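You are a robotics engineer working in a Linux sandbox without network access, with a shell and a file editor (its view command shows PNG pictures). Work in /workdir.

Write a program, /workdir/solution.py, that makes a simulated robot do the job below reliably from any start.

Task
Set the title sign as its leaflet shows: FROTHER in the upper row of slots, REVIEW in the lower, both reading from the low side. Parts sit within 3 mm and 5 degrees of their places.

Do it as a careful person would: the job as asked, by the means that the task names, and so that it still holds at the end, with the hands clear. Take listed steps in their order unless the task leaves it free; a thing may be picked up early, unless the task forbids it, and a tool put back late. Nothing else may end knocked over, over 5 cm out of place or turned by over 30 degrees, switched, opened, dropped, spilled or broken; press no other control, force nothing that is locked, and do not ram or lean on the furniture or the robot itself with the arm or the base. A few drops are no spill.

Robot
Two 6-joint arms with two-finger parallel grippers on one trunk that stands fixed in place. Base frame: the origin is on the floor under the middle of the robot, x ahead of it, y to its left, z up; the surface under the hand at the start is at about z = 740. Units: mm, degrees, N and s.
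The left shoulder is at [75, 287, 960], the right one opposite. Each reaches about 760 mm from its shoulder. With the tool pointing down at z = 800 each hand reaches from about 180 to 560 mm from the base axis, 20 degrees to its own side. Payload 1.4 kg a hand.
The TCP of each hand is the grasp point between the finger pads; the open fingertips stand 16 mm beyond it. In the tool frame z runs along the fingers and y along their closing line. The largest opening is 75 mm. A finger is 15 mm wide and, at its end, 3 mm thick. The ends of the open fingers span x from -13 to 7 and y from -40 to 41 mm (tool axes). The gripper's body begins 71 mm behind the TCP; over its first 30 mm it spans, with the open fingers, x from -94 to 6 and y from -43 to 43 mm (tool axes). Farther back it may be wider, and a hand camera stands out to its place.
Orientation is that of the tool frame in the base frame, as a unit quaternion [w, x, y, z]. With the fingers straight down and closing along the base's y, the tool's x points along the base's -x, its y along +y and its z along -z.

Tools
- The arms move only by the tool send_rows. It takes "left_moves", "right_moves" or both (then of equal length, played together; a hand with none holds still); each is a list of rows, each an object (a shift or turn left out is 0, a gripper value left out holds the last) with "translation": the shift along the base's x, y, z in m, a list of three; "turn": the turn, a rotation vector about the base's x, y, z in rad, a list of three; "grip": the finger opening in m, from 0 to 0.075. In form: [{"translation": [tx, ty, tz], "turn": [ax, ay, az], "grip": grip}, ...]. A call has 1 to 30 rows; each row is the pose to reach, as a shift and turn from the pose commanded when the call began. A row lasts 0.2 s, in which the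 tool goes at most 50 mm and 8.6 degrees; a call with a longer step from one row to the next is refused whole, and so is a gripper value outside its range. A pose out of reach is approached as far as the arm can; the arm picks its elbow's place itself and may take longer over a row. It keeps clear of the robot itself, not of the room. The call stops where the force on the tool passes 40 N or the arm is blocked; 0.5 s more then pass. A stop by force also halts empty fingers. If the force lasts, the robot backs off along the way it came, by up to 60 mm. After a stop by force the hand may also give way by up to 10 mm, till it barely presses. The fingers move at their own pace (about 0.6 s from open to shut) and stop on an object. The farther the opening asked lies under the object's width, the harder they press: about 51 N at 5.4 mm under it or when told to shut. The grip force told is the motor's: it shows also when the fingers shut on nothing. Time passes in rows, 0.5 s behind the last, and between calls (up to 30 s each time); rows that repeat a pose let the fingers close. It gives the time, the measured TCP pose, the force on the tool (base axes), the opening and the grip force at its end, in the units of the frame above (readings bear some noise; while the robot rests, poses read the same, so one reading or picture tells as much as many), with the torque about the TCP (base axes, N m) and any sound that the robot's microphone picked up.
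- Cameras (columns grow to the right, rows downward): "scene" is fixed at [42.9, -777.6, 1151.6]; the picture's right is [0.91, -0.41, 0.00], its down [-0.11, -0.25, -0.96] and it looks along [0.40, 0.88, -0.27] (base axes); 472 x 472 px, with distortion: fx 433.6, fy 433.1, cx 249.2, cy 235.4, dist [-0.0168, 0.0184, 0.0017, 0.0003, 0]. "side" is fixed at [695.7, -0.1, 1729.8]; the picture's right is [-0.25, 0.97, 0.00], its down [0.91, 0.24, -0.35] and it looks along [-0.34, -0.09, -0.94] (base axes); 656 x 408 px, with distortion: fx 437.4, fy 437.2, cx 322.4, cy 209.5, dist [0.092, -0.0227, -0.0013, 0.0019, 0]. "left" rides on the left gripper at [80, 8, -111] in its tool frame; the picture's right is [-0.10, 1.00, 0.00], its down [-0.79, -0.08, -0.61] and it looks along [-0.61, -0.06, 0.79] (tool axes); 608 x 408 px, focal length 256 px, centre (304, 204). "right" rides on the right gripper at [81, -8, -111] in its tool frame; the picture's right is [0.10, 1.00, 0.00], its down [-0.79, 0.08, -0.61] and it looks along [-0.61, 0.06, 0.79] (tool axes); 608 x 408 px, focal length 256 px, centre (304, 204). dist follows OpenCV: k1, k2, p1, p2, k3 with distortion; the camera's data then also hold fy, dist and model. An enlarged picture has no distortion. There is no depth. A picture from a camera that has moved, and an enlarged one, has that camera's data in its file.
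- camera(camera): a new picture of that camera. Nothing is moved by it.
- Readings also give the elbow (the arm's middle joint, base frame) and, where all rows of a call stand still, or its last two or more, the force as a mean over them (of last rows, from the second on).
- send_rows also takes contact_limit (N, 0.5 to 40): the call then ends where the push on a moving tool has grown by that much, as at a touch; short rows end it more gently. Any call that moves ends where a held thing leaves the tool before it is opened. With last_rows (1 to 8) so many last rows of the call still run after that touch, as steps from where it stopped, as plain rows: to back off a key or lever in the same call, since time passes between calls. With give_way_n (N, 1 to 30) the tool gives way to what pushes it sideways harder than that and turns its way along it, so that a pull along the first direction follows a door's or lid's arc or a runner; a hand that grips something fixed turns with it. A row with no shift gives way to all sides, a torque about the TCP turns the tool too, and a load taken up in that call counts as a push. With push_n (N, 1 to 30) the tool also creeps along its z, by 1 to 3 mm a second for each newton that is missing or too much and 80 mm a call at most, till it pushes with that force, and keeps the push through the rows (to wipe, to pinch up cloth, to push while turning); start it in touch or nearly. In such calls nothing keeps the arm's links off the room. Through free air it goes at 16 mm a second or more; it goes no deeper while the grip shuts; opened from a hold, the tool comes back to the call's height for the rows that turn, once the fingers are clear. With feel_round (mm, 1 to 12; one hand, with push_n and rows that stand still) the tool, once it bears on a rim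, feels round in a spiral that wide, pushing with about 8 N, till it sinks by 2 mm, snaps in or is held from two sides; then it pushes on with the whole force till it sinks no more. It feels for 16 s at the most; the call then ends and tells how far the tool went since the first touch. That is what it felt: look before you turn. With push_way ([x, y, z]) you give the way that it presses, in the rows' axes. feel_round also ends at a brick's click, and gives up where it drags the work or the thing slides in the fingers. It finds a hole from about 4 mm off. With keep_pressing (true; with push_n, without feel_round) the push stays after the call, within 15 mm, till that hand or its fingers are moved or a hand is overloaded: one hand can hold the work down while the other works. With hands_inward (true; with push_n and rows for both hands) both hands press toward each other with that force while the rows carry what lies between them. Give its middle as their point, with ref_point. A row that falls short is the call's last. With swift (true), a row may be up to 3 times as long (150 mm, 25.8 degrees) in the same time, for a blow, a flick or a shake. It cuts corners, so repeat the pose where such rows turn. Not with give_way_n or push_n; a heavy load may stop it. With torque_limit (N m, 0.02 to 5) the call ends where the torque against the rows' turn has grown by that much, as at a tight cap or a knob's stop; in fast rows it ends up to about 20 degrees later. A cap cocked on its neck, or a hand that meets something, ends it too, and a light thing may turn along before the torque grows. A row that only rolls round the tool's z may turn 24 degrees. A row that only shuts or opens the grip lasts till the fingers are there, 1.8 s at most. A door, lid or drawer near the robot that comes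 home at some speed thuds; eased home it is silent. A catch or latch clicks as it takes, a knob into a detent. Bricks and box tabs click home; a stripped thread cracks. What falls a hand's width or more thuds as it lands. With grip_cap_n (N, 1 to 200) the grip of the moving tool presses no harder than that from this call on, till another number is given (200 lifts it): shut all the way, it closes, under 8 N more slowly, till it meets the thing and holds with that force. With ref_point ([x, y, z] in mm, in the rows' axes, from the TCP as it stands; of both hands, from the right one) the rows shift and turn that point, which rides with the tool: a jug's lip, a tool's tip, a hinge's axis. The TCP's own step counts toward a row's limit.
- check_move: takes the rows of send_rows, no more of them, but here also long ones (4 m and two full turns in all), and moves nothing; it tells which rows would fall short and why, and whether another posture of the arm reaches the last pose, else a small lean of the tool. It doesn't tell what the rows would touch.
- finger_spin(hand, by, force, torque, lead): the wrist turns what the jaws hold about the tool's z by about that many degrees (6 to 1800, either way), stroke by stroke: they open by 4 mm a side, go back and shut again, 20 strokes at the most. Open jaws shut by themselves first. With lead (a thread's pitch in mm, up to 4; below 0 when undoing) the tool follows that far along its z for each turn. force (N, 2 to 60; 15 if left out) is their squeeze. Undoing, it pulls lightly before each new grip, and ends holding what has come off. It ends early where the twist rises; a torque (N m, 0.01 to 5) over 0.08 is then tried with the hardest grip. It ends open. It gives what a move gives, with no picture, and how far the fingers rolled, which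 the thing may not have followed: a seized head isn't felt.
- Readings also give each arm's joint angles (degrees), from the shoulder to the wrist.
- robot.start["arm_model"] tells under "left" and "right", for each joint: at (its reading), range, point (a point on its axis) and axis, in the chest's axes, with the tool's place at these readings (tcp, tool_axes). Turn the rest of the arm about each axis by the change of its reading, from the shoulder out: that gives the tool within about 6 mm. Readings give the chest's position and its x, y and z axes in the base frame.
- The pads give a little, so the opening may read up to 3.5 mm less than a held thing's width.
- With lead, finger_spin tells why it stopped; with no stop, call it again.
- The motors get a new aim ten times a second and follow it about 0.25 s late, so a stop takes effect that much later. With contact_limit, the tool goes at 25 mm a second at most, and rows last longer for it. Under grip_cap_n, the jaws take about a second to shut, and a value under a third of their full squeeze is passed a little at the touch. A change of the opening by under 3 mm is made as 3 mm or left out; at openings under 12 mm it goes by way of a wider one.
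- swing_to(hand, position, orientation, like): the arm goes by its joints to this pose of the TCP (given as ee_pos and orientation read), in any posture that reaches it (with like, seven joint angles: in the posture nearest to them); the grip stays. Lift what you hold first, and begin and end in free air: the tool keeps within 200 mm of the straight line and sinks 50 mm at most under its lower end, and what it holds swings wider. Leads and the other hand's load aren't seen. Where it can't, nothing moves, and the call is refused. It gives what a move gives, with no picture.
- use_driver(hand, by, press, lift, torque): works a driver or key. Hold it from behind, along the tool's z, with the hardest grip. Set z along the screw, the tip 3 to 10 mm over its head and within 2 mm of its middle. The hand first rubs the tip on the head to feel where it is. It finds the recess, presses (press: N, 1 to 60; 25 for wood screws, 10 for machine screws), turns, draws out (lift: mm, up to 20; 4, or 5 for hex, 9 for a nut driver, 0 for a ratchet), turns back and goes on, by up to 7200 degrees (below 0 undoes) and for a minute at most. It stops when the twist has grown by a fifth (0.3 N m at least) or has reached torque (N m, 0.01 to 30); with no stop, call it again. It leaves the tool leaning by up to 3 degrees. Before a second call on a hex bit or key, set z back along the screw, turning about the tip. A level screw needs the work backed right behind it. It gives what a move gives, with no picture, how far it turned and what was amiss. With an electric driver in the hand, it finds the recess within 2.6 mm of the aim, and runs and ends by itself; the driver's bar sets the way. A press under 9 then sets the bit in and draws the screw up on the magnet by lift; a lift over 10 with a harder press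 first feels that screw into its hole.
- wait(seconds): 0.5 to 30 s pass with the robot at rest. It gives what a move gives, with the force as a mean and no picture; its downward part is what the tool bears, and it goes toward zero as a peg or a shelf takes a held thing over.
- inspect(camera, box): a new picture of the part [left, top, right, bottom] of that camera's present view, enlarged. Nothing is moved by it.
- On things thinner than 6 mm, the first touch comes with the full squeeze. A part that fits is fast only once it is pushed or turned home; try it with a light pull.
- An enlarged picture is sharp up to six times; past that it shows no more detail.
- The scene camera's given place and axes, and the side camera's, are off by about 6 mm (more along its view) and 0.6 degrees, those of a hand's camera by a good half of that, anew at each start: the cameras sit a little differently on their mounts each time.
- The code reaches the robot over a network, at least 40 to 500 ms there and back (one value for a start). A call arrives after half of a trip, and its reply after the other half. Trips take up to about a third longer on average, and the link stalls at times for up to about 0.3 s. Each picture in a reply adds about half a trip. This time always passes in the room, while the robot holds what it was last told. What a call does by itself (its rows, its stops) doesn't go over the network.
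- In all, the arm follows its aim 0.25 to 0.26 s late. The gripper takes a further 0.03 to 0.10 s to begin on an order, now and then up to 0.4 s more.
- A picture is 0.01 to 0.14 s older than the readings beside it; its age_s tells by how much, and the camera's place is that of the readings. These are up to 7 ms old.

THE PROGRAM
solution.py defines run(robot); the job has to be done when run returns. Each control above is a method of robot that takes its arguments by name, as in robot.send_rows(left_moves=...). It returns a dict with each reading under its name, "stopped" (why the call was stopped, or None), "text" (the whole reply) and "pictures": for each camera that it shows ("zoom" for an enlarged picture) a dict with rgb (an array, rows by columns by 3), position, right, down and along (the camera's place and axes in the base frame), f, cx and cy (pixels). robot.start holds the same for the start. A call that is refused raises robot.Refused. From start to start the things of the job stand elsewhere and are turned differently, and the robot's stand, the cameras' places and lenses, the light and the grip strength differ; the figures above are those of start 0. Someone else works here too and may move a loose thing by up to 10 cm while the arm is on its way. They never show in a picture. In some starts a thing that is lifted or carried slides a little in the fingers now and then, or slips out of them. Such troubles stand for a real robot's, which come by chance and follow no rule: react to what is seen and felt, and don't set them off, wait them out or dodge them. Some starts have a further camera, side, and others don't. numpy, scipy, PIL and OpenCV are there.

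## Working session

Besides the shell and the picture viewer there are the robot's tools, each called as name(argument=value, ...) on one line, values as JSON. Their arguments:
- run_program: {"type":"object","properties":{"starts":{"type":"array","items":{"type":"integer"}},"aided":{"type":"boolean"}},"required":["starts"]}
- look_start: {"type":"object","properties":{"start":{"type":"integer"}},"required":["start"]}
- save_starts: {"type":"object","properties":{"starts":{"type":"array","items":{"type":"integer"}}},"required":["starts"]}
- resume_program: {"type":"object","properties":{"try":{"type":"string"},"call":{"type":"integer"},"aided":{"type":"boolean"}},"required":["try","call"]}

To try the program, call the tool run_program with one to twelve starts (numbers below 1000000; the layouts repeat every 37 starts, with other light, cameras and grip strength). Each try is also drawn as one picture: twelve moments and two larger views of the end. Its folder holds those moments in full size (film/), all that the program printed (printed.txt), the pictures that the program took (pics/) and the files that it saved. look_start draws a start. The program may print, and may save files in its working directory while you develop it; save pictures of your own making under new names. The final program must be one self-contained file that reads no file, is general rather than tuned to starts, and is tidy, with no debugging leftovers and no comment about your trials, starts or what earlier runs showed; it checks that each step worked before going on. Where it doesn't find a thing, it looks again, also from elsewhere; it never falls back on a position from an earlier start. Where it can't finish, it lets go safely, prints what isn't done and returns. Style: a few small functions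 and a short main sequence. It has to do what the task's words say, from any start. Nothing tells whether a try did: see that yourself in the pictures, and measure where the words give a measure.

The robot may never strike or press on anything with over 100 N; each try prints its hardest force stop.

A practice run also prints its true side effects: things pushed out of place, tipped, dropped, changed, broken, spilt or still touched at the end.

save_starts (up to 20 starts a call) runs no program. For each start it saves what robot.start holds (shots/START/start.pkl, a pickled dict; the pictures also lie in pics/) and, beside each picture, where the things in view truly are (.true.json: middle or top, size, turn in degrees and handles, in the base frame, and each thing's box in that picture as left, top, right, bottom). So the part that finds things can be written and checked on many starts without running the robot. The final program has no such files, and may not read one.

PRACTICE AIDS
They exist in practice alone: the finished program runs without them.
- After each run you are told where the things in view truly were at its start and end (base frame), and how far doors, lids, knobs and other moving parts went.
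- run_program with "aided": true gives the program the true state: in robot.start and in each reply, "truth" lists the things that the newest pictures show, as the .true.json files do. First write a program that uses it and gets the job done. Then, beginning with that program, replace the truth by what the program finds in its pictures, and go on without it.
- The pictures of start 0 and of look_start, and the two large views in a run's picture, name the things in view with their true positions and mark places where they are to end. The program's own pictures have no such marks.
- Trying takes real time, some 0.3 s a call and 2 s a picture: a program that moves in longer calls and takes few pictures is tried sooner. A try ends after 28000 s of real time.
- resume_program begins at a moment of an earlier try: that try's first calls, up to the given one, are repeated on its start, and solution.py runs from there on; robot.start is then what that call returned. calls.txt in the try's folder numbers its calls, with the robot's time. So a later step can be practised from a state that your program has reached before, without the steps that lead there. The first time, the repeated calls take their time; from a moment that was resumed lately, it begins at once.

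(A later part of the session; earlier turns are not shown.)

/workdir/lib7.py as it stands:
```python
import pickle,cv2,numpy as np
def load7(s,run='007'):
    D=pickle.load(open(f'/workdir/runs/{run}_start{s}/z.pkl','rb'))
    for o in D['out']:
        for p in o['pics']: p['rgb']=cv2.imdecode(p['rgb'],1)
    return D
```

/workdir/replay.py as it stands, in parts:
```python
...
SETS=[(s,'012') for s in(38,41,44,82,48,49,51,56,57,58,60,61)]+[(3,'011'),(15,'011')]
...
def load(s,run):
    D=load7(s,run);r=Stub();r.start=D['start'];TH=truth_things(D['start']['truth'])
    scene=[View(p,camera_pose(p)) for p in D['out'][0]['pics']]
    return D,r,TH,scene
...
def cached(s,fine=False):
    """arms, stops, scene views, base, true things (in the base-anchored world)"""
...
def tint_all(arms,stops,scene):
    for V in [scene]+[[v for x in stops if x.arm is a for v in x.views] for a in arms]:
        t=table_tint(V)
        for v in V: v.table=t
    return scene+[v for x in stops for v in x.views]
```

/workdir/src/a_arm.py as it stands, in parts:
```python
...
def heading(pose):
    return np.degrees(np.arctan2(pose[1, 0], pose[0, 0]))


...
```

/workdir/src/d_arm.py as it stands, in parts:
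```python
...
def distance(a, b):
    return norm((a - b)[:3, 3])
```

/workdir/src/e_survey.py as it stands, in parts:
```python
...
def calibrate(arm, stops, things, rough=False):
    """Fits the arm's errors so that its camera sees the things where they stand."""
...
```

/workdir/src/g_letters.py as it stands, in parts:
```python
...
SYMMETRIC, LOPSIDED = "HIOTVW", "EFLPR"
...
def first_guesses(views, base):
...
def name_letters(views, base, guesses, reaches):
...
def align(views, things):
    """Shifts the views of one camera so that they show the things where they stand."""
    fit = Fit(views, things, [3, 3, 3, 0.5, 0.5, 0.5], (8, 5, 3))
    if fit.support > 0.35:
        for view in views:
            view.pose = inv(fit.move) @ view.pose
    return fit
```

```bash
cd /workdir; cat src/h_survey.py src/i_plan.py src/j_work.py
```

```text
# ---------------------------------------------------------------- surveying the table

class Table:
    """What stands on the table: the base, the loose letters, the letters in their slots, and the rest."""

    def __init__(self, base, loose, bare, clutter):
        self.base, self.loose, self.bare, self.clutter, self.seated = base, loose, bare, clutter, {}

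    def things(self, but=None):
        return [thing for thing in [self.base, *self.seated.values(), *self.loose] if thing is not but]

    def heights(self, but=None):
        return np.maximum(self.clutter, height_map(self.things(but)))

    def slot(self, row, index):
        word, y, top = ROWS[row]
        return self.base.pose @ shift(slot_x(word, index), y, top - SLOT_DEPTH)


def map_table(views, things):
    """Where the table is bare or under known things, and heights that stand for all that isn't known."""
    shares, seen = (cv2.resize(layers[0], CELLS[::-1]) for layers in carve(views, things[0], (0,)))
    known = ndimage.maximum_filter(height_map(things) > 0, 25)
    green = cv2.morphologyEx(np.uint8(shares[..., 1] > 0.15), cv2.MORPH_OPEN, np.ones((9, 9)))
    inside = cv2.fillConvexPoly(np.zeros_like(green), cv2.convexHull(cv2.findNonZero(green)), 1)
    unknown = cv2.morphologyEx(np.uint8((green == 0) & ~known & (seen > 0.5)), cv2.MORPH_OPEN, np.ones((13, 13)))
    return (inside > 0) & (known | (green > 0)), unknown * np.uint8(40 + 40 * inside)


def scene_views(robot, size=160):
    picture = robot.start["pictures"]["scene"]
    pixels = View(picture, camera_pose(picture)).pixels(box(200, 750, -430, 280, TABLE, TABLE + 80))
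    limits = picture["rgb"].shape[1::-1]
    xs, ys = (np.linspace(min(low, limit - size), max(high - size, 0), int(np.ceil((high - low) / size))).astype(int)
              for low, high, limit in zip(*np.clip([pixels.min(0), pixels.max(0)], 0, limits), limits))
    pictures = [robot.inspect(camera="scene", box=[int(n) for n in (x, y, x + size, y + size)])["pictures"]["zoom"]
                for y in ys for x in xs]
    return [View(picture, camera_pose(picture)) for picture in pictures]


def viewpoint(arm, target, azimuth, elevation, reach):
    """Joints with which the camera sees the target, as nearly from there as the arm can."""
    changes = itertools.product(range(-40, 41, 10), range(-15, 16, 5), range(-150, 151, 30))
    for turned, raised, farther in sorted(changes, key=lambda change: norm(np.divide(change, [1, 0.6, 5]))):
        pose = (pointing(target, azimuth + turned, 73 - elevation - raised) @ turn(y=-17) @ shift(z=-reach - farther)
                @ turn(y=17) @ shift(-80, 0, 111))
        joints = arm.solve(pose)
        if slack(joints) > 6 and pose[2, 3] > 930 and joints[2] < 125 and abs(joints[0]) < 75:
            return joints
    return None


def tour(arm, base):
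    """Looks at the table from several sides."""
    (x, y), stops = base.pose[:2, 3], []
    for ahead, azimuth, elevation, reach in [(x - 70, 0, 48, 400), (320, 15, 62, 380), (330, 65, 48, 400),
                                             (x - 110, 45, 42, 400), (x - 100, 90, 48, 400), (x + 70, 85, 45, 430),
                                             (x + 40, 30, 50, 380)]:
        joints = viewpoint(arm, [ahead, y, TABLE + 30], -azimuth * arm.side, elevation, reach)
        if joints is not None:
            arm.drive([joints], grip=0 if arm.knows_fingers else 75)
            if not arm.knows_fingers:
                arm.knows_fingers = find_fingers(arm, arm.look(area=[182, 150, 426, 313]))
                arm.grip(0)
            stops.append(Stop(arm, [arm.look(area=[left, 0, left + 304, 204]) for left in (0, 304)]))
    arm.park()
    return stops


def survey(robot, arms):
    for arm in arms:
        arm.park()
    scene = scene_views(robot)
    fit = find_base(scene)
    base = Thing("base", upright(fit.pose))
    for view in scene:
        view.pose = base.pose @ inv(fit.pose) @ view.pose
    tours = [tour(arm, base) for arm in arms]
    cameras = [scene] + [[view for stop in stops for view in stop.views] for stops in tours]
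    for views in cameras:
        tint = table_tint(views)
        for view in views:
            view.table = tint
    for arm, stops in zip(arms, tours):
        calibrate(arm, stops, [base], rough=True)
        calibrate(arm, stops, [base])
    views = sum(cameras, [])
    letters = CHEAT(robot, base) #DBG
    for arm, stops in zip(arms, tours):
        calibrate(arm, stops, [base, *letters])
        arm.tint = stops[0].views[0].table
    for group in [scene] + [stop.views for stops in tours for stop in stops]:
        align(group, [base, *letters])
    return Table(base, letters, *map_table(views, [base, *letters]))


# ---------------------------------------------------------------- planning

GRIP_HEIGHTS = dict(O=45, R=49, H=54, V=59, W=59)  # where a letter is widest; the top bar for the others
TIGHTNESS = {10: 0, 7: 0.05, 4: 0.3, 2: 0.8, 1: 2}  # what it costs to pass things by so many mm


class Grasp:
    """`hold` is the tool's pose in the letter's frame."""

    def __init__(self, arm, hold, width, cost):
        self.arm, self.hold, self.width, self.cost = arm, hold, width, cost


def grasps(arms, name):
    """Grasps across the letter's width and across its faces, at all tilts."""
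    width = 2 * SHAPES[name].corners[8:, 0].max()
    kinds = [(azimuth, width, GRIP_HEIGHTS.get(name, 56)) for azimuth in (90, -90)] + [(0, 12, 48), (180, 12, 48)]
    return [Grasp(arm, pointing([0, 0, height], azimuth, tilt) @ shift(3, 0, -6), across, abs(tilt - 15) / 100)
            for arm in arms for azimuth, across, height in kinds for tilt in range(-18, 70, 3)]


def free_stances(table, letter):
    """Poses in which the letter could be put down, and what each costs."""
    gaps = ndimage.distance_transform_edt(table.bare & (table.heights(but=letter) == 0))
    spots = [(x, y, gaps[int(y - CORNER[1]), int(x - CORNER[0])]) for x in range(240, 541, 25) for y in range(-300, 301, 25)]
    return [(standing(x, y, yaw), max(55 - gap, 0) / 30 + distance(standing(x, y, 0), letter.pose) / 1000)
            for x, y, gap in spots if gap > 34 for yaw in range(0, 360, 30)]


def strain(options, stances):
    """For each stance and grasp, how near the arm comes to its limits there and just above."""
    tools = stances[:, None] @ np.array([grasp.hold for grasp in options])
    ease = np.zeros(tools.shape[:2])
    for arm in {grasp.arm for grasp in options}:
        own = [grasp.arm is arm for grasp in options]
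        ease[:, own] = np.minimum(arm.slack(tools[:, own]), arm.slack(shift(z=25) @ tools[:, own]))
    return np.where(ease > 1, 1 + np.exp(-ease / 7) * 2 + [grasp.cost for grasp in options], np.inf)


def route(arms, table, letter, goals):
    """The cheapest way of picking up and putting down that ends at one of the goals.

    Gives its cost, its first grasp and the pose at which that is let go.
    """
    options, room = grasps(arms, letter.name), Room(table.heights(but=letter))
    between = free_stances(table, letter)
    stances = np.array([letter.pose, *goals, *[pose for pose, _ in between]])
    costs = strain(options, stances) + np.r_[np.zeros(1 + len(goals)), [cost for _, cost in between]][:, None]
    count, checked = len(stances), set()
    while True:
        rows, columns = np.nonzero(np.isfinite(costs))
        graph = csr_array((costs[rows, columns], (rows, columns + count)), (count + len(options),) * 2)
        totals, before, _ = dijkstra(graph, False, range(1, 1 + len(goals)), True, min_only=True)
        chain = [0]
        while before[chain[-1]] >= 0:
            chain.append(before[chain[-1]])
        if np.isinf(totals[0]):
            return np.inf, None, None
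        if checked.issuperset(chain[::2]):
            return totals[0], options[chain[1] - count], stances[chain[2]]
        for row in set(chain[::2]) - checked:
            checked.add(row)
            for column in np.flatnonzero(np.isfinite(costs[row])):
                grasp, play = options[column], RELEASE if 0 < row <= len(goals) else APPROACH
                margin = room.around(stances[row] @ grasp.hold, hand_skin(grasp.width + play))
                costs[row, column] += TIGHTNESS.get(margin, np.inf)


APPROACH, RELEASE = 14, 6  # how much wider than the letter the fingers open


# ---------------------------------------------------------------- picking and placing

def corners(*things):
    return np.vstack([apply(thing.pose, thing.shape.corners) for thing in things])


def seek(view, thing, others, spread, degrees):
    """The best fit of a thing in a close view, searched for that many degrees around."""
    middle = apply(thing.pose, thing.shape.middle[None])
    starts = [shift(*(apply(move, middle) - middle)[0]) for move in rough_moves([view], [thing], degrees)[:6]]
    return best(Fit([view], [Thing(thing.name, start @ thing.pose)], spread, (12, 7, 4, 3),
                    [other for other in others if other is not thing]) for start in [np.eye(4), *starts])


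def locate(arm, view, thing, others, spread):
    """Corrects the arm's pose by where the view shows a thing."""
    fit = seek(view, thing, others, spread, 5)
    LOG('locate', thing.name, fit, deg6(inv(thing.pose) @ fit.pose), view, [Thing(thing.name, fit.pose)], others) #DBG
    if fit.support < 0.35:
        raise Trouble(f"the {thing.name} is not where it was")
    change = thing.pose @ inv(fit.pose)
    arm.drift, view.pose = change @ arm.drift, change @ view.pose


def in_hand(arm, view, name, hold, others=()):
    """The tool's pose in the frame of the letter that it holds."""
    tool = view.pose @ inv(arm.mount)
    fit = seek(view, Thing(name, tool @ inv(hold)), others, [3, 4, 3, 6, 3, 3], 6)
    LOG('in hand', name, fit, deg6(inv(tool @ inv(hold)) @ fit.pose), view, [Thing(name, fit.pose)], others) #DBG
    if fit.support < 0.3:
        raise Trouble(f"the {name} is not in the hand")
    return inv(fit.pose) @ tool


def lower(arm, tool, by):
    """Comes straight down to a pose in free air, and checks the height."""
    arm.glide(tool, sway=NOD, by=by)
    for _ in range(3):
        high = arm.pose[2, 3] - tool[2, 3]
        LOG('high', high) #DBG
        if abs(high) < 3:
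            break
        arm.glide(shift(z=-high / 2) @ tool, sway=NOD)


def pick(table, letter, grasp):
    arm, tool = grasp.arm, letter.pose @ grasp.hold
    arm.travel(tool, 50, grip=grasp.width + APPROACH)
    view = arm.look(apply(letter.pose, box(-30, 30, -25, 25, -5, 70)))
    locate(arm, view, letter, near(table.things(), letter.pose), [5, 5, 4, 1, 1, 4])
    lower(arm, tool, arm.above(tool, 32))
    LOG('at grasp', deg6(inv(letter.pose) @ arm.pose @ inv(grasp.hold))) #DBG
    hold = inv(letter.pose) @ arm.pose
    arm.grip(0)
    LOG('opening', arm.opening, grasp.width) #DBG
    if not -5 < arm.opening - grasp.width < 3:
        raise Trouble(f"the {letter.name} was not caught")
    table.loose.remove(letter)
    return hold


def let_go(arm, opening):
    arm.grip(opening)
    arm.drive(arm.way_up())


def put_down(table, name, grasp, hold, stance):
    arm = grasp.arm
    arm.travel(stance @ hold, 30)
    hold = in_hand(arm, arm.look(corners(Thing(name, arm.pose @ inv(hold)))), name, hold)
    arm.glide(shift(z=-9) @ stance @ hold, step=5)
    LOG('down', deg6(inv(stance) @ arm.pose @ inv(hold))) #DBG
    table.loose.append(Thing(name, upright(arm.pose @ inv(hold))))
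    let_go(arm, grasp.width + APPROACH)


def offset(table, arm, name, hold, slot):
    """Looks at the held letter and its slot. Gives the hold and the letter's pose in the slot's frame."""
    held = Thing(name, arm.pose @ inv(hold))
    view = arm.look(np.vstack([corners(held), apply(slot, box(-55, 55, -25, 25, 0, SLOT_DEPTH))]))
    locate(arm, view, table.base, [held, *table.seated.values()], [4, 4, 4, 1, 1, 1])
    hold = in_hand(arm, view, name, hold, [table.base])
    LOG('offset', deg6(inv(slot) @ arm.pose @ inv(hold))) #DBG
    return hold, untwist(inv(slot) @ arm.pose @ inv(hold))


def insert(table, name, grasp, hold, slot):
    arm = grasp.arm
    arm.travel(slot @ hold, SLOT_DEPTH + 22)
    hold, off = offset(table, arm, name, hold, slot)
    for _ in range(5):
        arm.glide(shift(z=-8) @ slot @ hold, step=5, by=shift(z=SLOT_DEPTH + 10) @ slot @ hold)
        hold, off = offset(table, arm, name, hold, slot)
        if off[2] < 6:
            break
    let_go(arm, grasp.width + RELEASE)
```

```bash
cd /workdir; cat src/dev_common.py src/dev_try1.py src/dev_ins.py; cat sh.py core.py replay.py t26.py t27.py; ls runs cache shots
```

```text
import os,pickle,time
np.set_printoptions(precision=1,suppress=True,linewidth=200)
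START=os.getcwd().split('start')[-1];NPIC=[0]
def deg6(P): d=untwist(P);return np.r_[d[:3],np.degrees(d[3:])]
def LOG(*a):
    out=[]
    for i,x in enumerate(a):
        if isinstance(x,Fit): out.append('s%.2f n%d'%(x.support,x.count))
        elif isinstance(x,View):
            im=(255*(x.rgb[:,:,::-1]/255.)**0.7).astype(np.uint8).copy()
            for t in a[i+1]:
                for px,py in outline(x,t,[o for o in a[i+2] if o.name!=t.name])[1]: cv2.circle(im,(int(px*16),int(py*16)),14,(0,0,255),-1,cv2.LINE_AA,4)
            NPIC[0]+=1;cv2.imwrite('d%03d.jpg'%NPIC[0],im,[1,90]);out.append('#%d'%NPIC[0]);break
        elif isinstance(x,float): out.append('%.1f'%x)
        else: out.append(str(x))
    open('log.txt','a').write(' '.join(out)+'\n')
def CHEAT(robot,base):
    T=pickle.load(open('/workdir/cache/truth.pkl','rb'))[int(START)%37]
    W=base.pose@inv(T[0][1]);return [Thing(n,W@p) for n,p in T[1:]]
def new_arms(robot):
    if robot.start['t']>1:
        robot.start['pictures']={n:robot.camera(camera=n)['pictures'][n] for n in('left','right','scene')}
        robot.start.setdefault('chest position',[0,0,960.])
    return [Arm(robot,h) for h in('left','right')]
def cached_survey(robot,arms):
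    path='/workdir/cache/state%s.pkl'%START
    if robot.start['t']>1:
        S=pickle.load(open(path,'rb'))
        for a,d in zip(arms,S['arms']): a.__dict__.update(d)
        return Table(Thing('base',S['base']),[Thing(*l) for l in S['loose']],S['bare'],S['clutter'])
    T=survey(robot,arms)
    pickle.dump(dict(arms=[{k:v for k,v in a.__dict__.items() if k!='robot'} for a in arms],base=T.base.pose,loose=[(l.name,l.pose) for l in T.loose],bare=T.bare,clutter=T.clutter),open(path,'wb'))
    robot.wait(seconds=0.5)
    return T
def run(robot):
    import traceback
    try: dev(robot)
    except Exception: LOG(traceback.format_exc());print('EXC')

def dev(robot):
    arms=new_arms(robot)
    T=cached_survey(robot,arms)
    for r,i in [(r,i) for r in(0,1) for i in range(7-r)]:
        c=ROWS[r][0][i]
        goals=[T.slot(r,i)@turn(z=y) for y in (0,180)[:1+(c in SYMMETRIC)]]
        while (r,i) not in T.seated:
            (cost,g,to),l=min(((route(arms,T,l,goals),l) for l in T.loose if l.name==c),key=lambda x:x[0][0])
            if g is None: LOG('NO ROUTE',c);break
            LOG('=====',c,cost,g.arm.name,g.width,l.pose[:2,3],'->',to[:3,3],np.degrees(np.arccos(-g.hold[2,2])))
            for a in arms:
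                if a is not g.arm: a.park()
            hold=pick(T,l,g)
            if to[2,3]>TABLE+5: insert(T,c,g,hold,to);T.seated[r,i]=Thing(c,to)
            else: put_down(T,c,g,hold,to)
    for a in arms: a.park()

def wiggle(arm,tool,var):
    out=(tool[:3,3]-arm.shoulder)*[1,1,0];out/=norm(out);side=np.cross([0,0,1],out)
    al,ar,az,pl,pr,zend=dict(A=(0,0,0,4,7,-8),B=(6,2.5,0,4,7,-6),C=(6,2,5,4,7,-4),D=(8,3.5,3,5,8,-6))[var]
    P=[];n=26
    for k in range(n):
        f=min(1,(k+1)/3,(n-1-k)/5)
        P.append(shift(*f*(al*np.sin(2*np.pi*k/pl)*side+ar*np.sin(2*np.pi*k/pr)*out)+[0,0,np.interp(k,[0,n-5],[SLOT_DEPTH+4,zend])+f*az*(-1)**k])@tool)
    arm.glide(shift(z=SLOT_DEPTH+12)@tool,sway=SWAY)
    arm.drive(list(arm.solve(np.array(P))))
def dev(robot):
    arms=new_arms(robot)
    T=cached_survey(robot,arms);out=[];rng=np.random.default_rng(1)
    for arm,slots in zip(arms,([(0,2),(1,1),(0,0),(1,2)],[(0,4),(1,4),(0,6),(1,3)])):
        res=[(route([arm],T,l,[T.slot(*slots[0])]),l) for l in T.loose if l.name in 'ERTHO']
        (cost,g,to),l=min(res,key=lambda x:x[0][0]);LOG('=====',l.name,cost,np.degrees(np.arccos(-g.hold[2,2])))
        if to[2,3]<TABLE+5: continue
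        hold=pick(T,l,g);was=l.pose
        for sl in slots:
            slot=T.slot(*sl)
            if arm.slack(shift(z=25)@slot@hold)<1 or Room(T.heights()).around(slot@hold,hand_skin(38))<2: LOG('skip',sl);continue
            for rep in range(2):
                for var in 'ABCD':
                    arm.drive(arm.way_up()+[arm.solve(arm.above(shift(*rng.uniform(-60,20,2),0)@slot@hold,110))])
                    arm.travel(slot@hold,SLOT_DEPTH+22)
                    hold,off=offset(T,arm,l.name,hold,slot);h0=hold;lag=(inv(slot)@arm.pose-inv(slot)@arm.pose_at(arm.aim))[:3,3]
                    wiggle(arm,slot@hold,var)
                    hold,off=offset(T,arm,l.name,hold,slot)
                    LOG('RES',arm.name,sl,var,'lag',lag,'off',off[:3],np.degrees(off[3:]),'slip',deg6(hold@inv(h0))[3:])
        put_down(T,l.name,g,hold,was);arm.park()
import sys,cv2,glob,numpy as np
d=glob.glob('runs/%s_start%s'%(sys.argv[1],sys.argv[2]))[0];n=[int(a) for a in sys.argv[3:]]
ims=[cv2.resize(cv2.imread('%s/d%03d.jpg'%(d,i)),(608,408))[::-1,::-1].copy() for i in n]
for i,im in zip(n,ims): cv2.putText(im,str(i),(5,25),0,.8,(255,0,0),2)
k=3 if len(ims)>4 else 2 if len(ims)>1 else 1;ims+=[ims[0]*0]*(-len(ims)%k)
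cv2.imwrite('v/a.jpg',np.vstack([np.hstack(ims[i:i+k]) for i in range(0,len(ims),k)]),[1,88])
import glob,os,sys
_skip=os.environ.get('UPTO','z')
for _f in sorted(glob.glob('/workdir/src/?_*.py')):
    if os.path.basename(_f)[0]<=_skip: exec(compile(open(_f).read(),_f,'exec'))
np.set_printoptions(precision=2,suppress=True,linewidth=200)
def bright(rgb): return (255*(rgb[:,:,::-1]/255.)**0.6).astype(np.uint8).copy()
def draw(v,things,others=(),im=None,col=(0,0,255),r=10):
    if im is None: im=bright(v.rgb)
    for t in things:
        for x,y in outline(v,t,list(others)+list(things))[1]: cv2.circle(im,(int(x*16),int(y*16)),r,col,-1,cv2.LINE_AA,4)
    return im
def deg6(P): d=untwist(P);return np.r_[d[:3],np.degrees(d[3:])]
def truth_things(truth):
    out=[]
    for t in truth:
        if 'centre' not in t: continue
        if 'sign base' in t['name']: out.insert(0,Thing('base',standing(*t['centre'][:2],t['yaw'])))
        elif 'letter block' in t['name']: out.append(Thing(t['name'][0].upper(),standing(*t['centre'][:2],t['yaw'])))
    return out
def sheet(ims,n,path='/workdir/v/a.jpg',scale=1):
    ims=list(ims)+[ims[0]*0]*(-len(ims)%n)
    im=np.vstack([np.hstack(ims[i:i+n]) for i in range(0,len(ims),n)])
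    cv2.imwrite(path,cv2.resize(im,None,fx=scale,fy=scale,interpolation=cv2.INTER_AREA),[1,88])
from core import *
from lib7 import load7
import time,pickle
SETS=[(s,'012') for s in(38,41,44,82,48,49,51,56,57,58,60,61)]+[(3,'011'),(15,'011')]
class Stub: pass
def load(s,run):
    D=load7(s,run);r=Stub();r.start=D['start'];TH=truth_things(D['start']['truth'])
    scene=[View(p,camera_pose(p)) for p in D['out'][0]['pics']]
    return D,r,TH,scene
def arms_and_stops(D,r):
    arms=[Arm(r,n) for n in('left','right')];stops=[]
    for a in arms:
        for o in D['out']:
            if o.get('name')!=a.name: continue
            a.joints,a.opening=o['q'],o['w'];cam=a.camera_at(a.joints)
            V=[View(p,cam,gripper(cam@inv(a.mount),a.opening)) for p in o['pics']]
            if o['tag']=='fingers':
                if not find_fingers(a,V[0]): print('no fingers')
            else: stops.append(Stop(a,V))
    return arms,stops
def cached(s,fine=False):
    """arms, stops, scene views, base, true things (in the base-anchored world)"""
    D,r,TH,scene=load(s,dict(SETS)[s]);bp,fp,out=pickle.load(open(f'/workdir/cache/{s}.pkl','rb'))
    arms=[Arm(r,n) for n in('left','right')];stops=[]
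    for a,(e0,e1,m) in zip(arms,out):
        a.errors,a.mount=e1 if fine else e0,m
        for o in D['out']:
            if o.get('name')!=a.name or o['tag']=='fingers': continue
            a.joints,a.opening=o['q'],o['w'];cam=a.camera_at(a.joints)
            stops.append(Stop(a,[View(p,cam,gripper(cam@inv(a.mount),a.opening)) for p in o['pics']]))
    for v in scene: v.pose=bp@inv(fp)@v.pose
    W=bp@inv(TH[0].pose)
    return arms,stops,scene,Thing('base',bp),[Thing(x.name,W@x.pose) for x in TH]
def mask_of(v,pieces_poses):
    m=np.zeros(v.rgb.shape[:2],np.uint8)
    for P,piece in pieces_poses:
        q=apply(P,piece)
        if apply(inv(v.pose),q)[:,2].min()<5: continue
        cv2.fillConvexPoly(m,cv2.convexHull(np.round(v.pixels(q)*16).clip(-1e6,1e6).astype(np.int32)),1,8,4)
    return m
def tint_all(arms,stops,scene):
    for V in [scene]+[[v for x in stops if x.arm is a for v in x.views] for a in arms]:
        t=table_tint(V)
        for v in V: v.table=t
    return scene+[v for x in stops for v in x.views]
from replay import *
def yawerr(a,b,m=180): return (heading(a)-heading(b)+m/2)%m-m/2
def report(tag,L,TW):
    bad=[];E=[];M=[];fals=[]
    for x in L:
        l=min(TW[1:],key=lambda l:distance(l.pose,x.pose));d=distance(l.pose,x.pose);f=x.found
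        if d>15: fals.append('%.0f'%f[0][0]);continue
        ye=yawerr(x.pose,l.pose,180 if l.name in SYMMETRIC else 360);E.append((d,abs(ye)));M.append((round(f[0][0]-f[1][0]),round(f[0][0]),l.name+f[1][1].name))
        if x.name!=l.name or abs(ye)>8: bad.append('%s->%s d%.0f y%.0f m%.0f/%.0f'%(l.name,x.name,d,ye,f[0][0],f[1][0]))
    print(s,tag,len(E),np.mean(E,0).round(1),np.max(E,0).round(1),bad,sorted(M)[:3],fals,'%.0fs'%(time.time()-t),flush=True)
for s,_ in SETS[int(sys.argv[1])::2]:
    arms,stops,scene,base,TW=cached(s);t=time.time();V=tint_all(arms,stops,scene)
    G=first_guesses(V,base)
    L=name_letters(V,base,G,(8,4));report('1',L,TW);L=[l for l in L if l.found[0][0]>10]
    for a in arms: calibrate(a,[x for x in stops if x.arm is a],[base]+L)
    for VV in [scene]+[x.views for x in stops]: align(VV,[base]+L)
    L=name_letters(V,base,L,(5,3));report('2',L,TW)
from replay import *
ims=[]
for s,_ in SETS[int(sys.argv[1])::2]:
    arms,stops,scene,base,TW=cached(s,True);V=tint_all(arms,stops,scene)
    T=Table(base,TW[1:],*map_table(V,TW));t=time.time();line=[]
    h=T.heights();im=np.dstack([h*3,T.bare*np.uint8(90),T.clutter*3]);ims.append(im[120:920:2,60:740:2].transpose(1,0,2)[::-1,::-1].copy())
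    for r,(word,_,_) in enumerate(ROWS):
        for i,c in enumerate(word):
            goals=[T.slot(r,i)@turn(z=y) for y in (0,180)[:1+(c in SYMMETRIC)]]
            res=[(route(arms,T,l,goals),l) for l in T.loose if l.name==c]
            (cost,g,to),l=min(res,key=lambda x:x[0][0]);line.append('%s%.1f'%(c,cost))
            T.loose.remove(l);T.seated[r,i]=Thing(c,goals[0])
    print(s,s%37,*line,'%.0fs'%(time.time()-t),flush=True)
sheet(ims,4,'v/a%s.jpg'%sys.argv[1])
cache:
15.pkl
3.pkl
38.pkl
41.pkl
44.pkl
48.pkl
49.pkl
51.pkl
56.pkl
57.pkl
58.pkl
60.pkl
61.pkl
82.pkl
state0.pkl
state37.pkl
state9.pkl
truth.pkl

runs:
003_start8
004_start0
005_start2
006_start0
006_start10
006_start9
007_start0
007_start14
007_start15
007_start16
007_start2
007_start21
007_start8
007_start9
008_start0
008_start45
009_start45
010_start45
011_start15
011_start3
012_start38
012_start41
012_start44
012_start48
012_start49
012_start51
012_start56
012_start57
012_start58
012_start60
012_start61
012_start82
013_start0
014_start0
015_start0
016_start37
016_start9
017_start37
017_start9
018_start0
018_start9
019_start0
019_start9

shots:
0
1
10
11
12
13
14
15
16
17
18
19
2
20
21
22
23
24
25
3
4
5
6
7
8
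9
```

View /workdir/v/layouts.png

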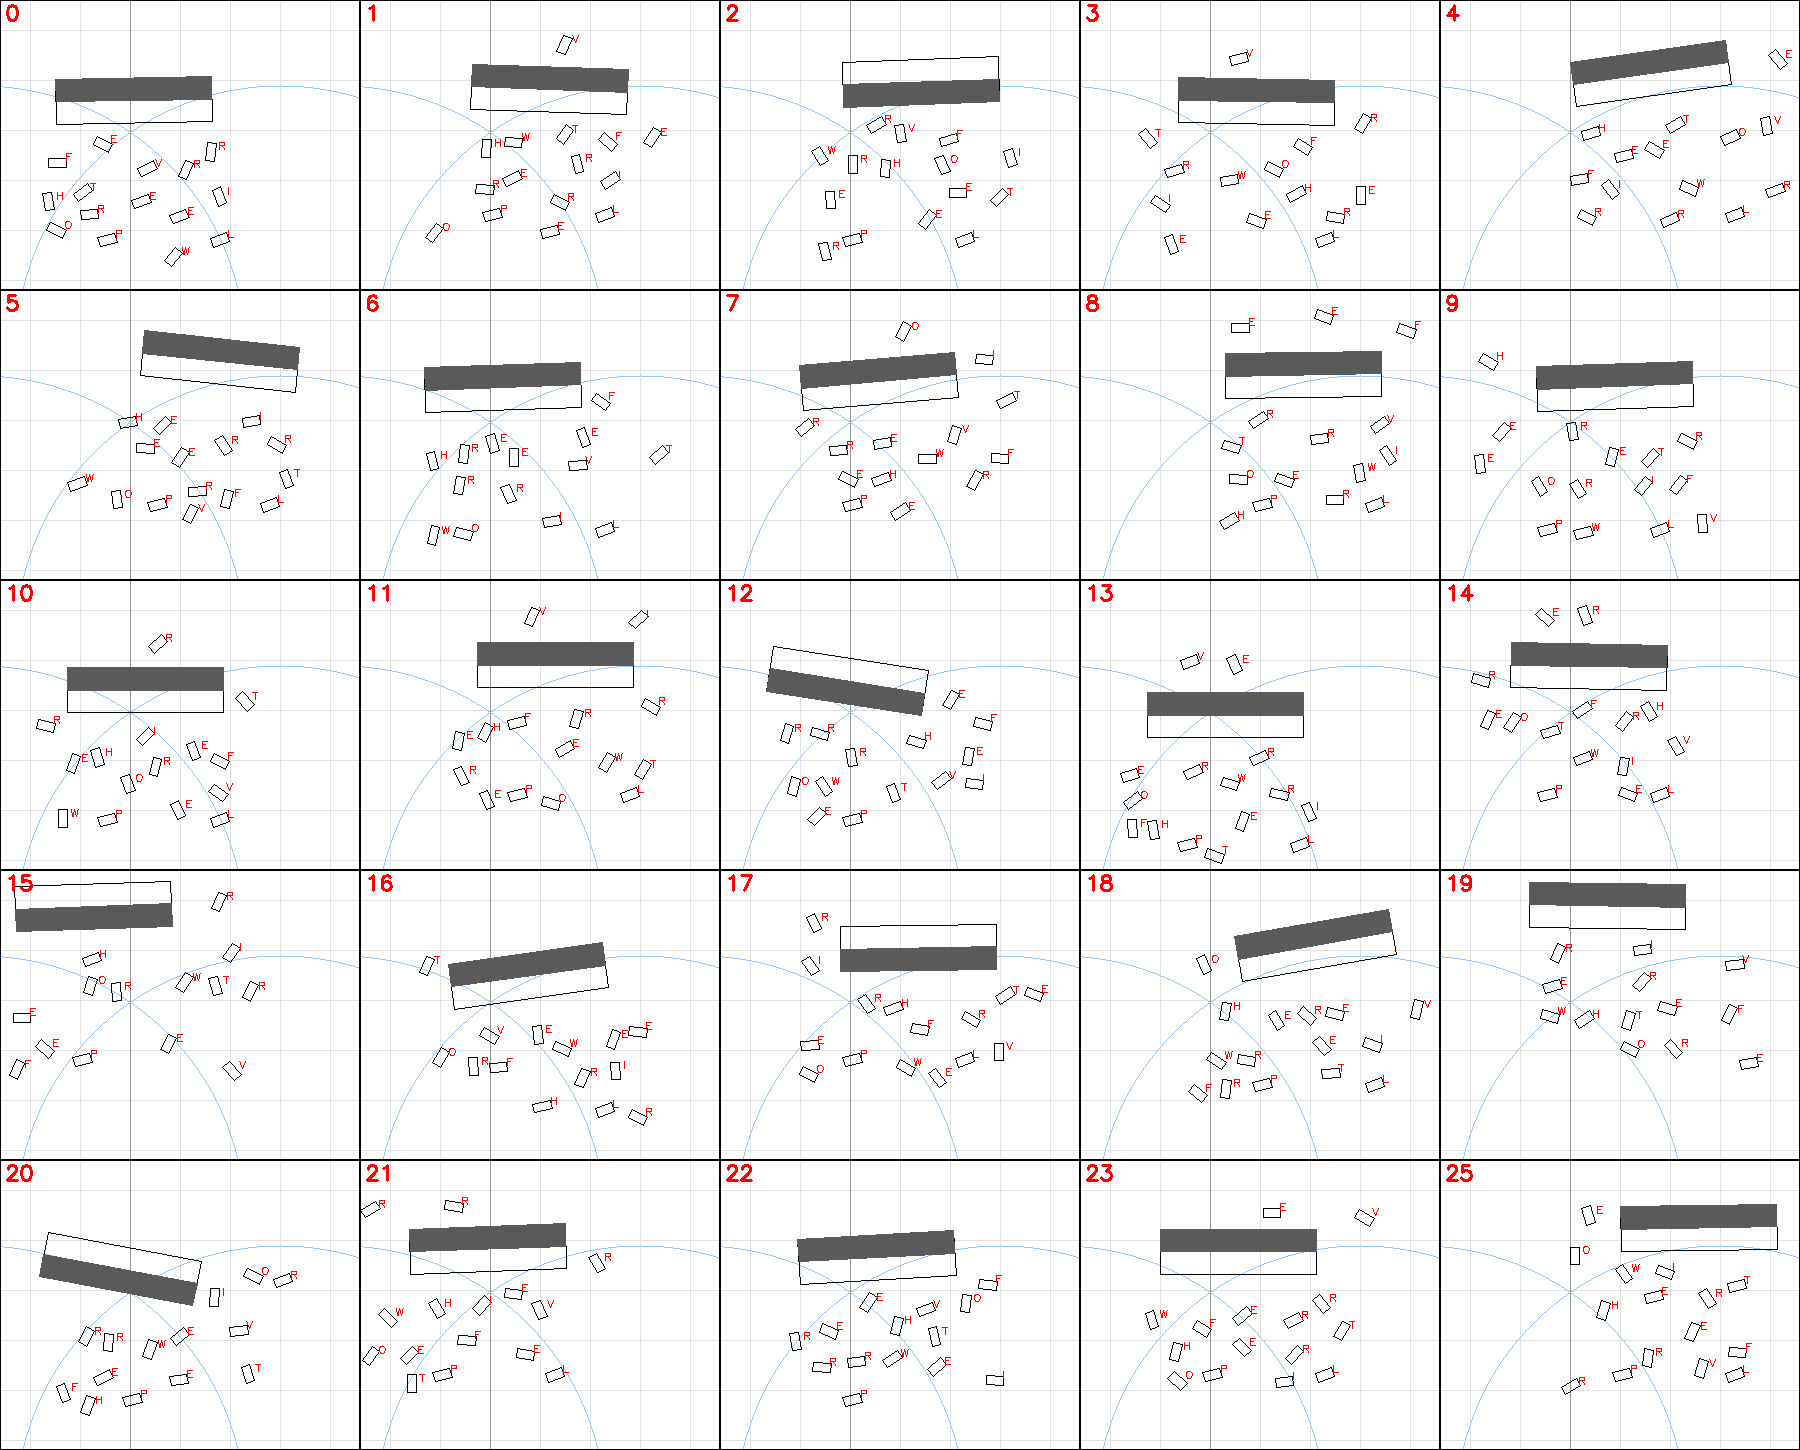

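View /workdir/start0/pics/000_scene.png

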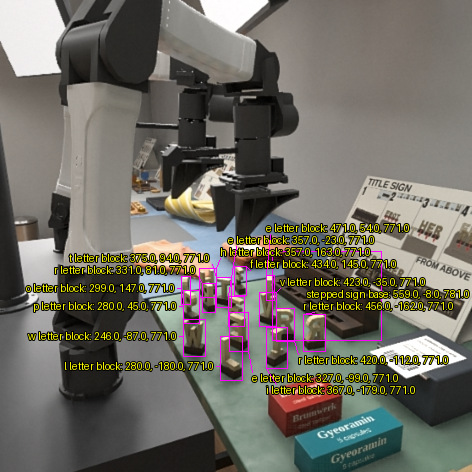

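```bash
cd /workdir; ls runs/017_start37 | head -30; ls runs/017_start37/film; cat runs/017_start37/log.txt | head -60; tail -5 runs/017_start37/calls.txt; cat runs/017_start37/printed.txt | head; python3 -c "
import json;d=json.load(open('shots/0/pics/000_side.true.json'));print(json.dumps(d)[:3500])"
```

```text
calls.txt
d001.jpg
d002.jpg
d003.jpg
d004.jpg
d005.jpg
d006.jpg
d007.jpg
d008.jpg
d009.jpg
d010.jpg
d011.jpg
d012.jpg
d013.jpg
d014.jpg
d015.jpg
d016.jpg
d017.jpg
d018.jpg
d019.jpg
d020.jpg
d021.jpg
d022.jpg
d023.jpg
d024.jpg
d025.jpg
d026.jpg
d027.jpg
d028.jpg
d029.jpg
00_0s.png
01_27s.png
02_50s.png
03_75s.png
04_100s.png
05_128s.png
06_165s.png
07_206s.png
08_260s.png
09_313s.png
10_392s.png
11_483s.png
locate base s0.75 n232 [-0.5  1.7 -0.6  0.   0.4  0.1] #1
locate base s0.77 n218 [ 0.1  1.5 -1.3 -0.   0.5  0.3] #2
locate base s0.78 n214 [ 1.4  1.3 -1.5  0.1  0.6  0.2] #3
locate base s0.75 n235 [ 1.5  0.2 -0.5 -0.   0.4 -0. ] #4
locate base s0.74 n233 [ 2.4  0.3 -0.   0.1  0.4 -0. ] #5
locate base s0.76 n229 [ 1.6  0.5 -0.7  0.1  0.5  0. ] #6
locate base s0.76 n227 [ 1.5  0.9 -0.7  0.   0.4  0.1] #7
locate base s0.76 n233 [ 1.4  1.1 -0.5  0.1  0.5 -0. ] #8
locate base s0.77 n223 [-0.9  2.4 -0.7  0.1  0.6  0.4] #9
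locate base s0.77 n231 [ 0.2  0.9 -1.7 -0.   0.6  0.2] #10
locate base s0.79 n215 [ 1.5  1.  -1.3  0.   0.5  0.1] #11
locate base s0.75 n229 [ 0.9  0.7 -0.7  0.   0.5  0. ] #12
locate base s0.76 n230 [ 1.2  1.4  3.8 -0.   0.1  0.7] #13
locate base s0.75 n232 [ 3.1 -0.7  3.2 -0.2  0.1  0.5] #14
locate base s0.74 n224 [ 2.7 -0.2  3.1 -0.2  0.   0.4] #15
locate base s0.76 n229 [ 2.5 -0.4  2.8 -0.2  0.   0.5] #16
locate base s0.75 n239 [1.5 0.9 3.9 0.  0.  0.7] #17
locate base s0.75 n234 [ 3.2 -0.5  3.6 -0.1  0.1  0.6] #18
locate base s0.75 n231 [ 3.6  0.2  4.   0.  -0.   0.5] #19
locate base s0.76 n227 [ 2.9 -0.8  3.2 -0.1  0.1  0.5] #20
locate base s0.73 n248 [ 4.3  0.8  3.8  0.3 -0.   0.4] #21
locate base s0.75 n226 [ 4.2 -0.1  3.8 -0.1 -0.   0.4] #22
locate base s0.75 n227 [ 3.3 -0.5  3.1 -0.2  0.   0.3] #23
locate base s0.75 n236 [2.5 0.2 3.1 0.1 0.1 0.6] #24
locate base s0.77 n256 [1.6 1.3 1.3 0.7 0.4 0.2] #25
locate base s0.75 n278 [2.5 1.2 0.4 0.6 0.4 0.1] #26
locate base s0.77 n264 [ 3.5  0.4  0.9  0.7  0.4 -0. ] #27
locate base s0.76 n266 [2.3 0.4 0.4 0.5 0.4 0.2] #28
locate base s0.76 n273 [ 5.1 -0.2  0.5  0.6  0.3 -0.1] #29
locate base s0.77 n258 [2.4 0.8 0.9 0.6 0.3 0. ] #30
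locate base s0.77 n293 [2.9 0.6 0.3 0.7 0.4 0.1] #31
locate base s0.77 n255 [2.8 0.4 1.2 0.6 0.3 0.1] #32
locate base s0.77 n255 [ 4.   0.1  1.7  0.7  0.3 -0.1] #33
locate base s0.77 n253 [2.8 0.  0.2 0.5 0.4 0. ] #34
locate base s0.77 n260 [2.3 1.1 0.7 0.6 0.4 0.1] #35
locate base s0.77 n265 [2.5 0.7 0.9 0.6 0.4 0.1] #36
locate base s0.77 n199 [ 0.1 -0.9 -1.3  0.  -0.3  0.3] #37
locate base s0.78 n177 [ 1.3  0.7 -0.2  0.1 -0.3  0. ] #38
locate base s0.78 n198 [ 0.4  0.4 -0.5  0.2 -0.3  0.1] #39
locate base s0.77 n193 [ 0.8  0.3 -0.5  0.2 -0.4  0.1] #40
locate base s0.79 n176 [ 1.  -0.4  0.1 -0.1 -0.2  0.1] #41
locate base s0.77 n195 [ 1.1  0.8 -0.2  0.2 -0.3  0.1] #42
locate base s0.77 n179 [-0.2 -0.3  0.1  0.1 -0.3  0.3] #43
locate base s0.77 n198 [ 0.9  1.  -0.6  0.3 -0.3  0.1] #44
locate base s0.79 n170 [ 2.  -0.1 -0.9 -0.2 -0.3 -0. ] #45
locate base s0.77 n208 [ 0.8  0.4 -0.3  0.3 -0.3  0.1] #46
locate base s0.77 n173 [ 0.5 -0.5 -0.2  0.  -0.3  0.1] #47
locate base s0.78 n174 [ 1.2 -1.   0.5 -0.2 -0.2  0.2] #48
locate base s0.78 n223 [-1.6 -1.6  1.6 -0.1  0.1  0.5] #49
locate base s0.77 n223 [ 0.3 -0.8  1.5 -0.   0.   0.4] #50
locate base s0.77 n211 [-0.1 -1.4  1.5 -0.2  0.   0.4] #51
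locate base s0.78 n216 [ 0.2 -1.   1.5 -0.2  0.1  0.3] #52
locate base s0.78 n220 [-1.4 -1.   2.4 -0.1  0.2  0.4] #53
locate base s0.77 n216 [ 0.3 -0.3  1.8 -0.1  0.   0.1] #54
locate base s0.77 n214 [-0.1 -0.9  1.7 -0.3  0.1  0.3] #55
locate base s0.78 n223 [-0.1 -1.1  1.4 -0.2  0.1  0.3] #56
locate base s0.78 n222 [ 1.2  0.2  1.6 -0.1  0.   0.2] #57
locate base s0.78 n224 [ 0.1 -0.   1.6 -0.  -0.   0.2] #58
locate base s0.78 n212 [ 0.3 -1.   1.2 -0.3 -0.   0.3] #59
locate base s0.77 n211 [ 0.3 -0.7  1.7 -0.1  0.1  0.5] #60
271 473.0 s inspect
272 475.1 s send_rows
273 477.9 s send_rows
274 478.0 s inspect
275 483.1 s send_rows
{"time_s": 0.0, "things": [{"name": "stepped sign base", "centre": [559.0, -8.0, 781.0], "size": [312.0, 90.0, 82.0], "yaw": -89.0, "tilt": 0, "foot_top_z": [740.0, 822.0], "box": [260, 269, 414, 345]}, {"name": "f letter block", "centre": [434.0, 145.0, 771.0], "size": [35.0, 18.0, 62.0], "yaw": -93.0, "tilt": 0, "foot_top_z": [740.0, 802.0], "box": [407, 260, 429, 277]}, {"name": "r letter block", "centre": [331.0, 81.0, 771.0], "size": [35.0, 18.0, 62.0], "yaw": 94.0, "tilt": 0, "foot_top_z": [740.0, 802.0], "box": [389, 210, 407, 227]}, {"name": "o letter block", "centre": [299.0, 147.0, 771.0], "size": [35.0, 18.0, 62.0], "yaw": 64.0, "tilt": 0, "foot_top_z": [740.0, 802.0], "box": [419, 204, 438, 224]}, {"name": "t letter block", "centre": [375.0, 94.0, 771.0], "size": [35.0, 18.0, 62.0], "yaw": -52.0, "tilt": 0, "foot_top_z": [740.0, 802.0], "box": [390, 228, 411, 247]}, {"name": "h letter block", "centre": [357.0, 163.0, 771.0], "size": [35.0, 18.0, 62.0], "yaw": -173.0, "tilt": 0, "foot_top_z": [740.0, 802.0], "box": [424, 226, 439, 248]}, {"name": "e letter block", "centre": [327.0, -99.0, 771.0], "size": [35.0, 18.0, 62.0], "yaw": 112.0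, "tilt": 0, "foot_top_z": [740.0, 802.0], "box": [317, 190, 332, 207]}, {"name": "r letter block", "centre": [456.0, -162.0, 771.0], "size": [35.0, 18.0, 62.0], "yaw": 173.0, "tilt": 0, "foot_top_z": [740.0, 802.0], "box": [277, 234, 291, 254]}, {"name": "r letter block", "centre": [420.0, -112.0, 771.0], "size": [35.0, 18.0, 62.0], "yaw": -25.0, "tilt": 0, "foot_top_z": [740.0, 802.0], "box": [301, 223, 317, 245]}, {"name": "e letter block", "centre": [357.0, -23.0, 771.0], "size": [35.0, 18.0, 62.0], "yaw": -70.0, "tilt": 0, "foot_top_z": [740.0, 802.0], "box": [344, 210, 360, 226]}, {"name": "v letter block", "centre": [423.0, -35.0, 771.0], "size": [35.0, 18.0, 62.0], "yaw": -64.0, "tilt": 0, "foot_top_z": [740.0, 802.0], "box": [332, 235, 349, 251]}, {"name": "i letter block", "centre": [367.0, -179.0, 771.0], "size": [35.0, 18.0, 62.0], "yaw": -158.0, "tilt": 0, "foot_top_z": [740.0, 802.0], "box": [283, 197, 293, 218]}, {"name": "e letter block", "centre": [471.0, 54.0, 771.0], "size": [35.0, 18.0, 62.0], "yaw": 60.0, "tilt": 0, "foot_top_z": [740.0, 802.0], "box": [365, 263, 384, 284]}, {"name": "w letter block", "centre": [246.0, -87.0, 771.0], "size": [35.0, 18.0, 62.0], "yaw": -41.0, "tilt": 0, "foot_top_z": [740.0, 802.0], "box": [330, 159, 345, 181]}, {"name": "l letter block", "centre": [280.0, -180.0, 771.0], "size": [35.0, 18.0, 62.0], "yaw": -71.0, "tilt": 0, "foot_top_z": [740.0, 802.0], "box": [290, 167, 305, 183]}, {"name": "p letter block", "centre": [280.0, 45.0, 771.0], "size": [35.0, 18.0, 62.0], "yaw": -75.0, "tilt": 0, "foot_top_z": [740.0, 802.0], "box": [379, 188, 397, 203]}]}
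```

```bash
cd /workdir; df -h . | tail -1; du -sh runs; ls runs/019_start0/pics | head -8; ls runs/019_start0/pics | wc -l; head -12 runs/019_start0/calls.txt; ls runs/013_start0/pics | head; head -12 runs/013_start0/calls.txt; cat runs/013_start0/pics/$(ls runs/013_start0/pics | grep json | sed -n 8p); nproc; free -g | head -2
```

```text
/dev/vda        252G  2.8G   79G   4% /
1.2G	runs
000_left.json
000_left.png
000_right.json
000_right.png
000_scene.json
000_scene.png
000_side.json
000_side.png
334
1 2.8 s send_rows
2 5.2 s send_rows
3 5.3 s inspect
4 5.4 s inspect
5 5.5 s inspect
6 5.6 s inspect
7 5.7 s inspect
8 5.8 s inspect
9 13.0 s send_rows
10 13.1 s inspect
11 14.9 s send_rows
12 15.0 s inspect
000_left.json
000_left.png
000_right.json
000_right.png
000_scene.json
000_scene.png
000_side.json
000_side.png
004_zoom.json
004_zoom.png
1 2.8 s send_rows
2 5.2 s send_rows
3 5.2 s inspect
4 5.4 s inspect
5 5.5 s inspect
6 5.6 s inspect
7 5.7 s inspect
8 5.8 s inspect
9 12.1 s send_rows
10 12.2 s inspect
11 13.9 s send_rows
12 14.0 s inspect
{"position": [42.9, -777.6, 1151.6], "right": [0.9118, -0.4107, 0.0], "down": [-0.1112, -0.2469, -0.9626], "along": [0.3954, 0.8777, -0.2708], "f": 1275.5, "cx": 348.7, "cy": -225.5, "age_s": 0.044}2
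               total        used        free      shared  buff/cache   available
Mem:               3           0           3           0           0           3
```

```bash
cd /workdir; cp -r src bak/src2; cat > t32.py <<'E'
from replay import *
def yawerr(a,b,m=180): return (heading(a)-heading(b)+m/2)%m-m/2
def report(tag,L,TW):
    bad=[];E=[];M=[];fals=[]
    for x in L:
        l=min(TW[1:],key=lambda l:distance(l.pose,x.pose));d=distance(l.pose,x.pose);f=x.found
        if d>15: fals.append('%.0f'%f[0][0]);continue
        ye=yawerr(x.pose,l.pose,180 if l.name in SYMMETRIC else 360);E.append((d,abs(ye)));M.append((round(f[0][0]-f[1][0]),round(f[0][0]),l.name+f[1][1].name))
        if x.name!=l.name or abs(ye)>8: bad.append('%s->%s d%.0f y%.0f m%.0f/%.0f'%(l.name,x.name,d,ye,f[0][0],f[1][0]))
    print(s,tag,len(E),np.mean(E,0).round(1),np.max(E,0).round(1),bad,sorted(M)[:3],fals,'%.0fs'%(time.time()-t),flush=True)
for s,_ in SETS[int(sys.argv[1])::2]:
    arms,stops,scene,base,TW=cached(s);t=time.time();V=tint_all(arms,stops,scene)
    G=first_guesses(V,base);t1=time.time()-t
    for a in arms: calibrate(a,[x for x in stops if x.arm is a],[base]+G)
    for VV in [scene]+[x.views for x in stops]: align(VV,[base]+G)
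    G=first_guesses(V,base)
    L=name_letters(V,base,G,(6,3));report('%.0f'%t1,L,TW)
E
export OMP_NUM_THREADS=1; (python3 t32.py 0 > o0 & python3 t32.py 1 > o1; wait); cat o0 o1
```

```text
38 20 15 [0.8 0.2] [2.5 0.7] ['E->F d1 y0 m621/611'] [(11, 621, 'EE'), (26, 740, 'PR'), (78, 1156, 'EF')] [] 78s
44 17 15 [1.1 0.5] [1.9 0.8] [] [(49, 1227, 'EF'), (51, 871, 'PR'), (61, 640, 'FE')] [] 48s
48 17 15 [0.6 0.3] [1.3 0.6] [] [(36, 704, 'PR'), (50, 507, 'RP'), (54, 548, 'EF')] ['-32'] 65s
51 16 15 [1.3 0.6] [2.2 1.2] [] [(34, 518, 'EF'), (39, 750, 'EF'), (50, 871, 'EF')] ['-5'] 61s
57 15 15 [0.9 0.3] [6.3 0.6] [] [(23, 129, 'FE'), (35, 815, 'RP'), (44, 726, 'PR')] ['-29'] 49s
60 13 15 [2. 3.] [10.6 40.7] ['L->L d11 y-41 m6/-36'] [(5, 193, 'EF'), (43, 6, 'LH'), (55, 523, 'RP')] [] 52s
3 16 15 [0.7 0.3] [1.3 0.5] [] [(61, 678, 'PR'), (67, 574, 'EF'), (91, 1073, 'EF')] ['-14', '-20'] 60s
41 21 15 [0.9 0.3] [1.7 1.2] [] [(59, 729, 'PR'), (69, 906, 'FE'), (73, 627, 'RP')] [] 72s
82 21 15 [1.4 0.4] [2.1 1. ] [] [(26, 524, 'EF'), (54, 675, 'EF'), (59, 551, 'FE')] [] 71s
49 16 15 [0.6 0.3] [1.1 0.7] [] [(21, 574, 'EF'), (62, 793, 'PR'), (79, 996, 'RP')] [] 63s
56 13 15 [0.7 0.3] [1.3 0.6] [] [(48, 931, 'EF'), (69, 754, 'PR'), (72, 468, 'EF')] ['-6'] 50s
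58 18 15 [1.6 0.6] [2.6 1.2] [] [(29, 546, 'RP'), (38, 1203, 'EF'), (54, 736, 'PR')] [] 56s
61 16 15 [0.7 0.3] [1.3 0.6] [] [(44, 362, 'RP'), (55, 635, 'EF'), (63, 599, 'EF')] ['-14', '-40'] 62s
15 17 15 [2.2 0.5] [3.8 1.2] [] [(40, 524, 'EF'), (45, 481, 'RP'), (46, 587, 'PR')] ['-5'] 53s
```

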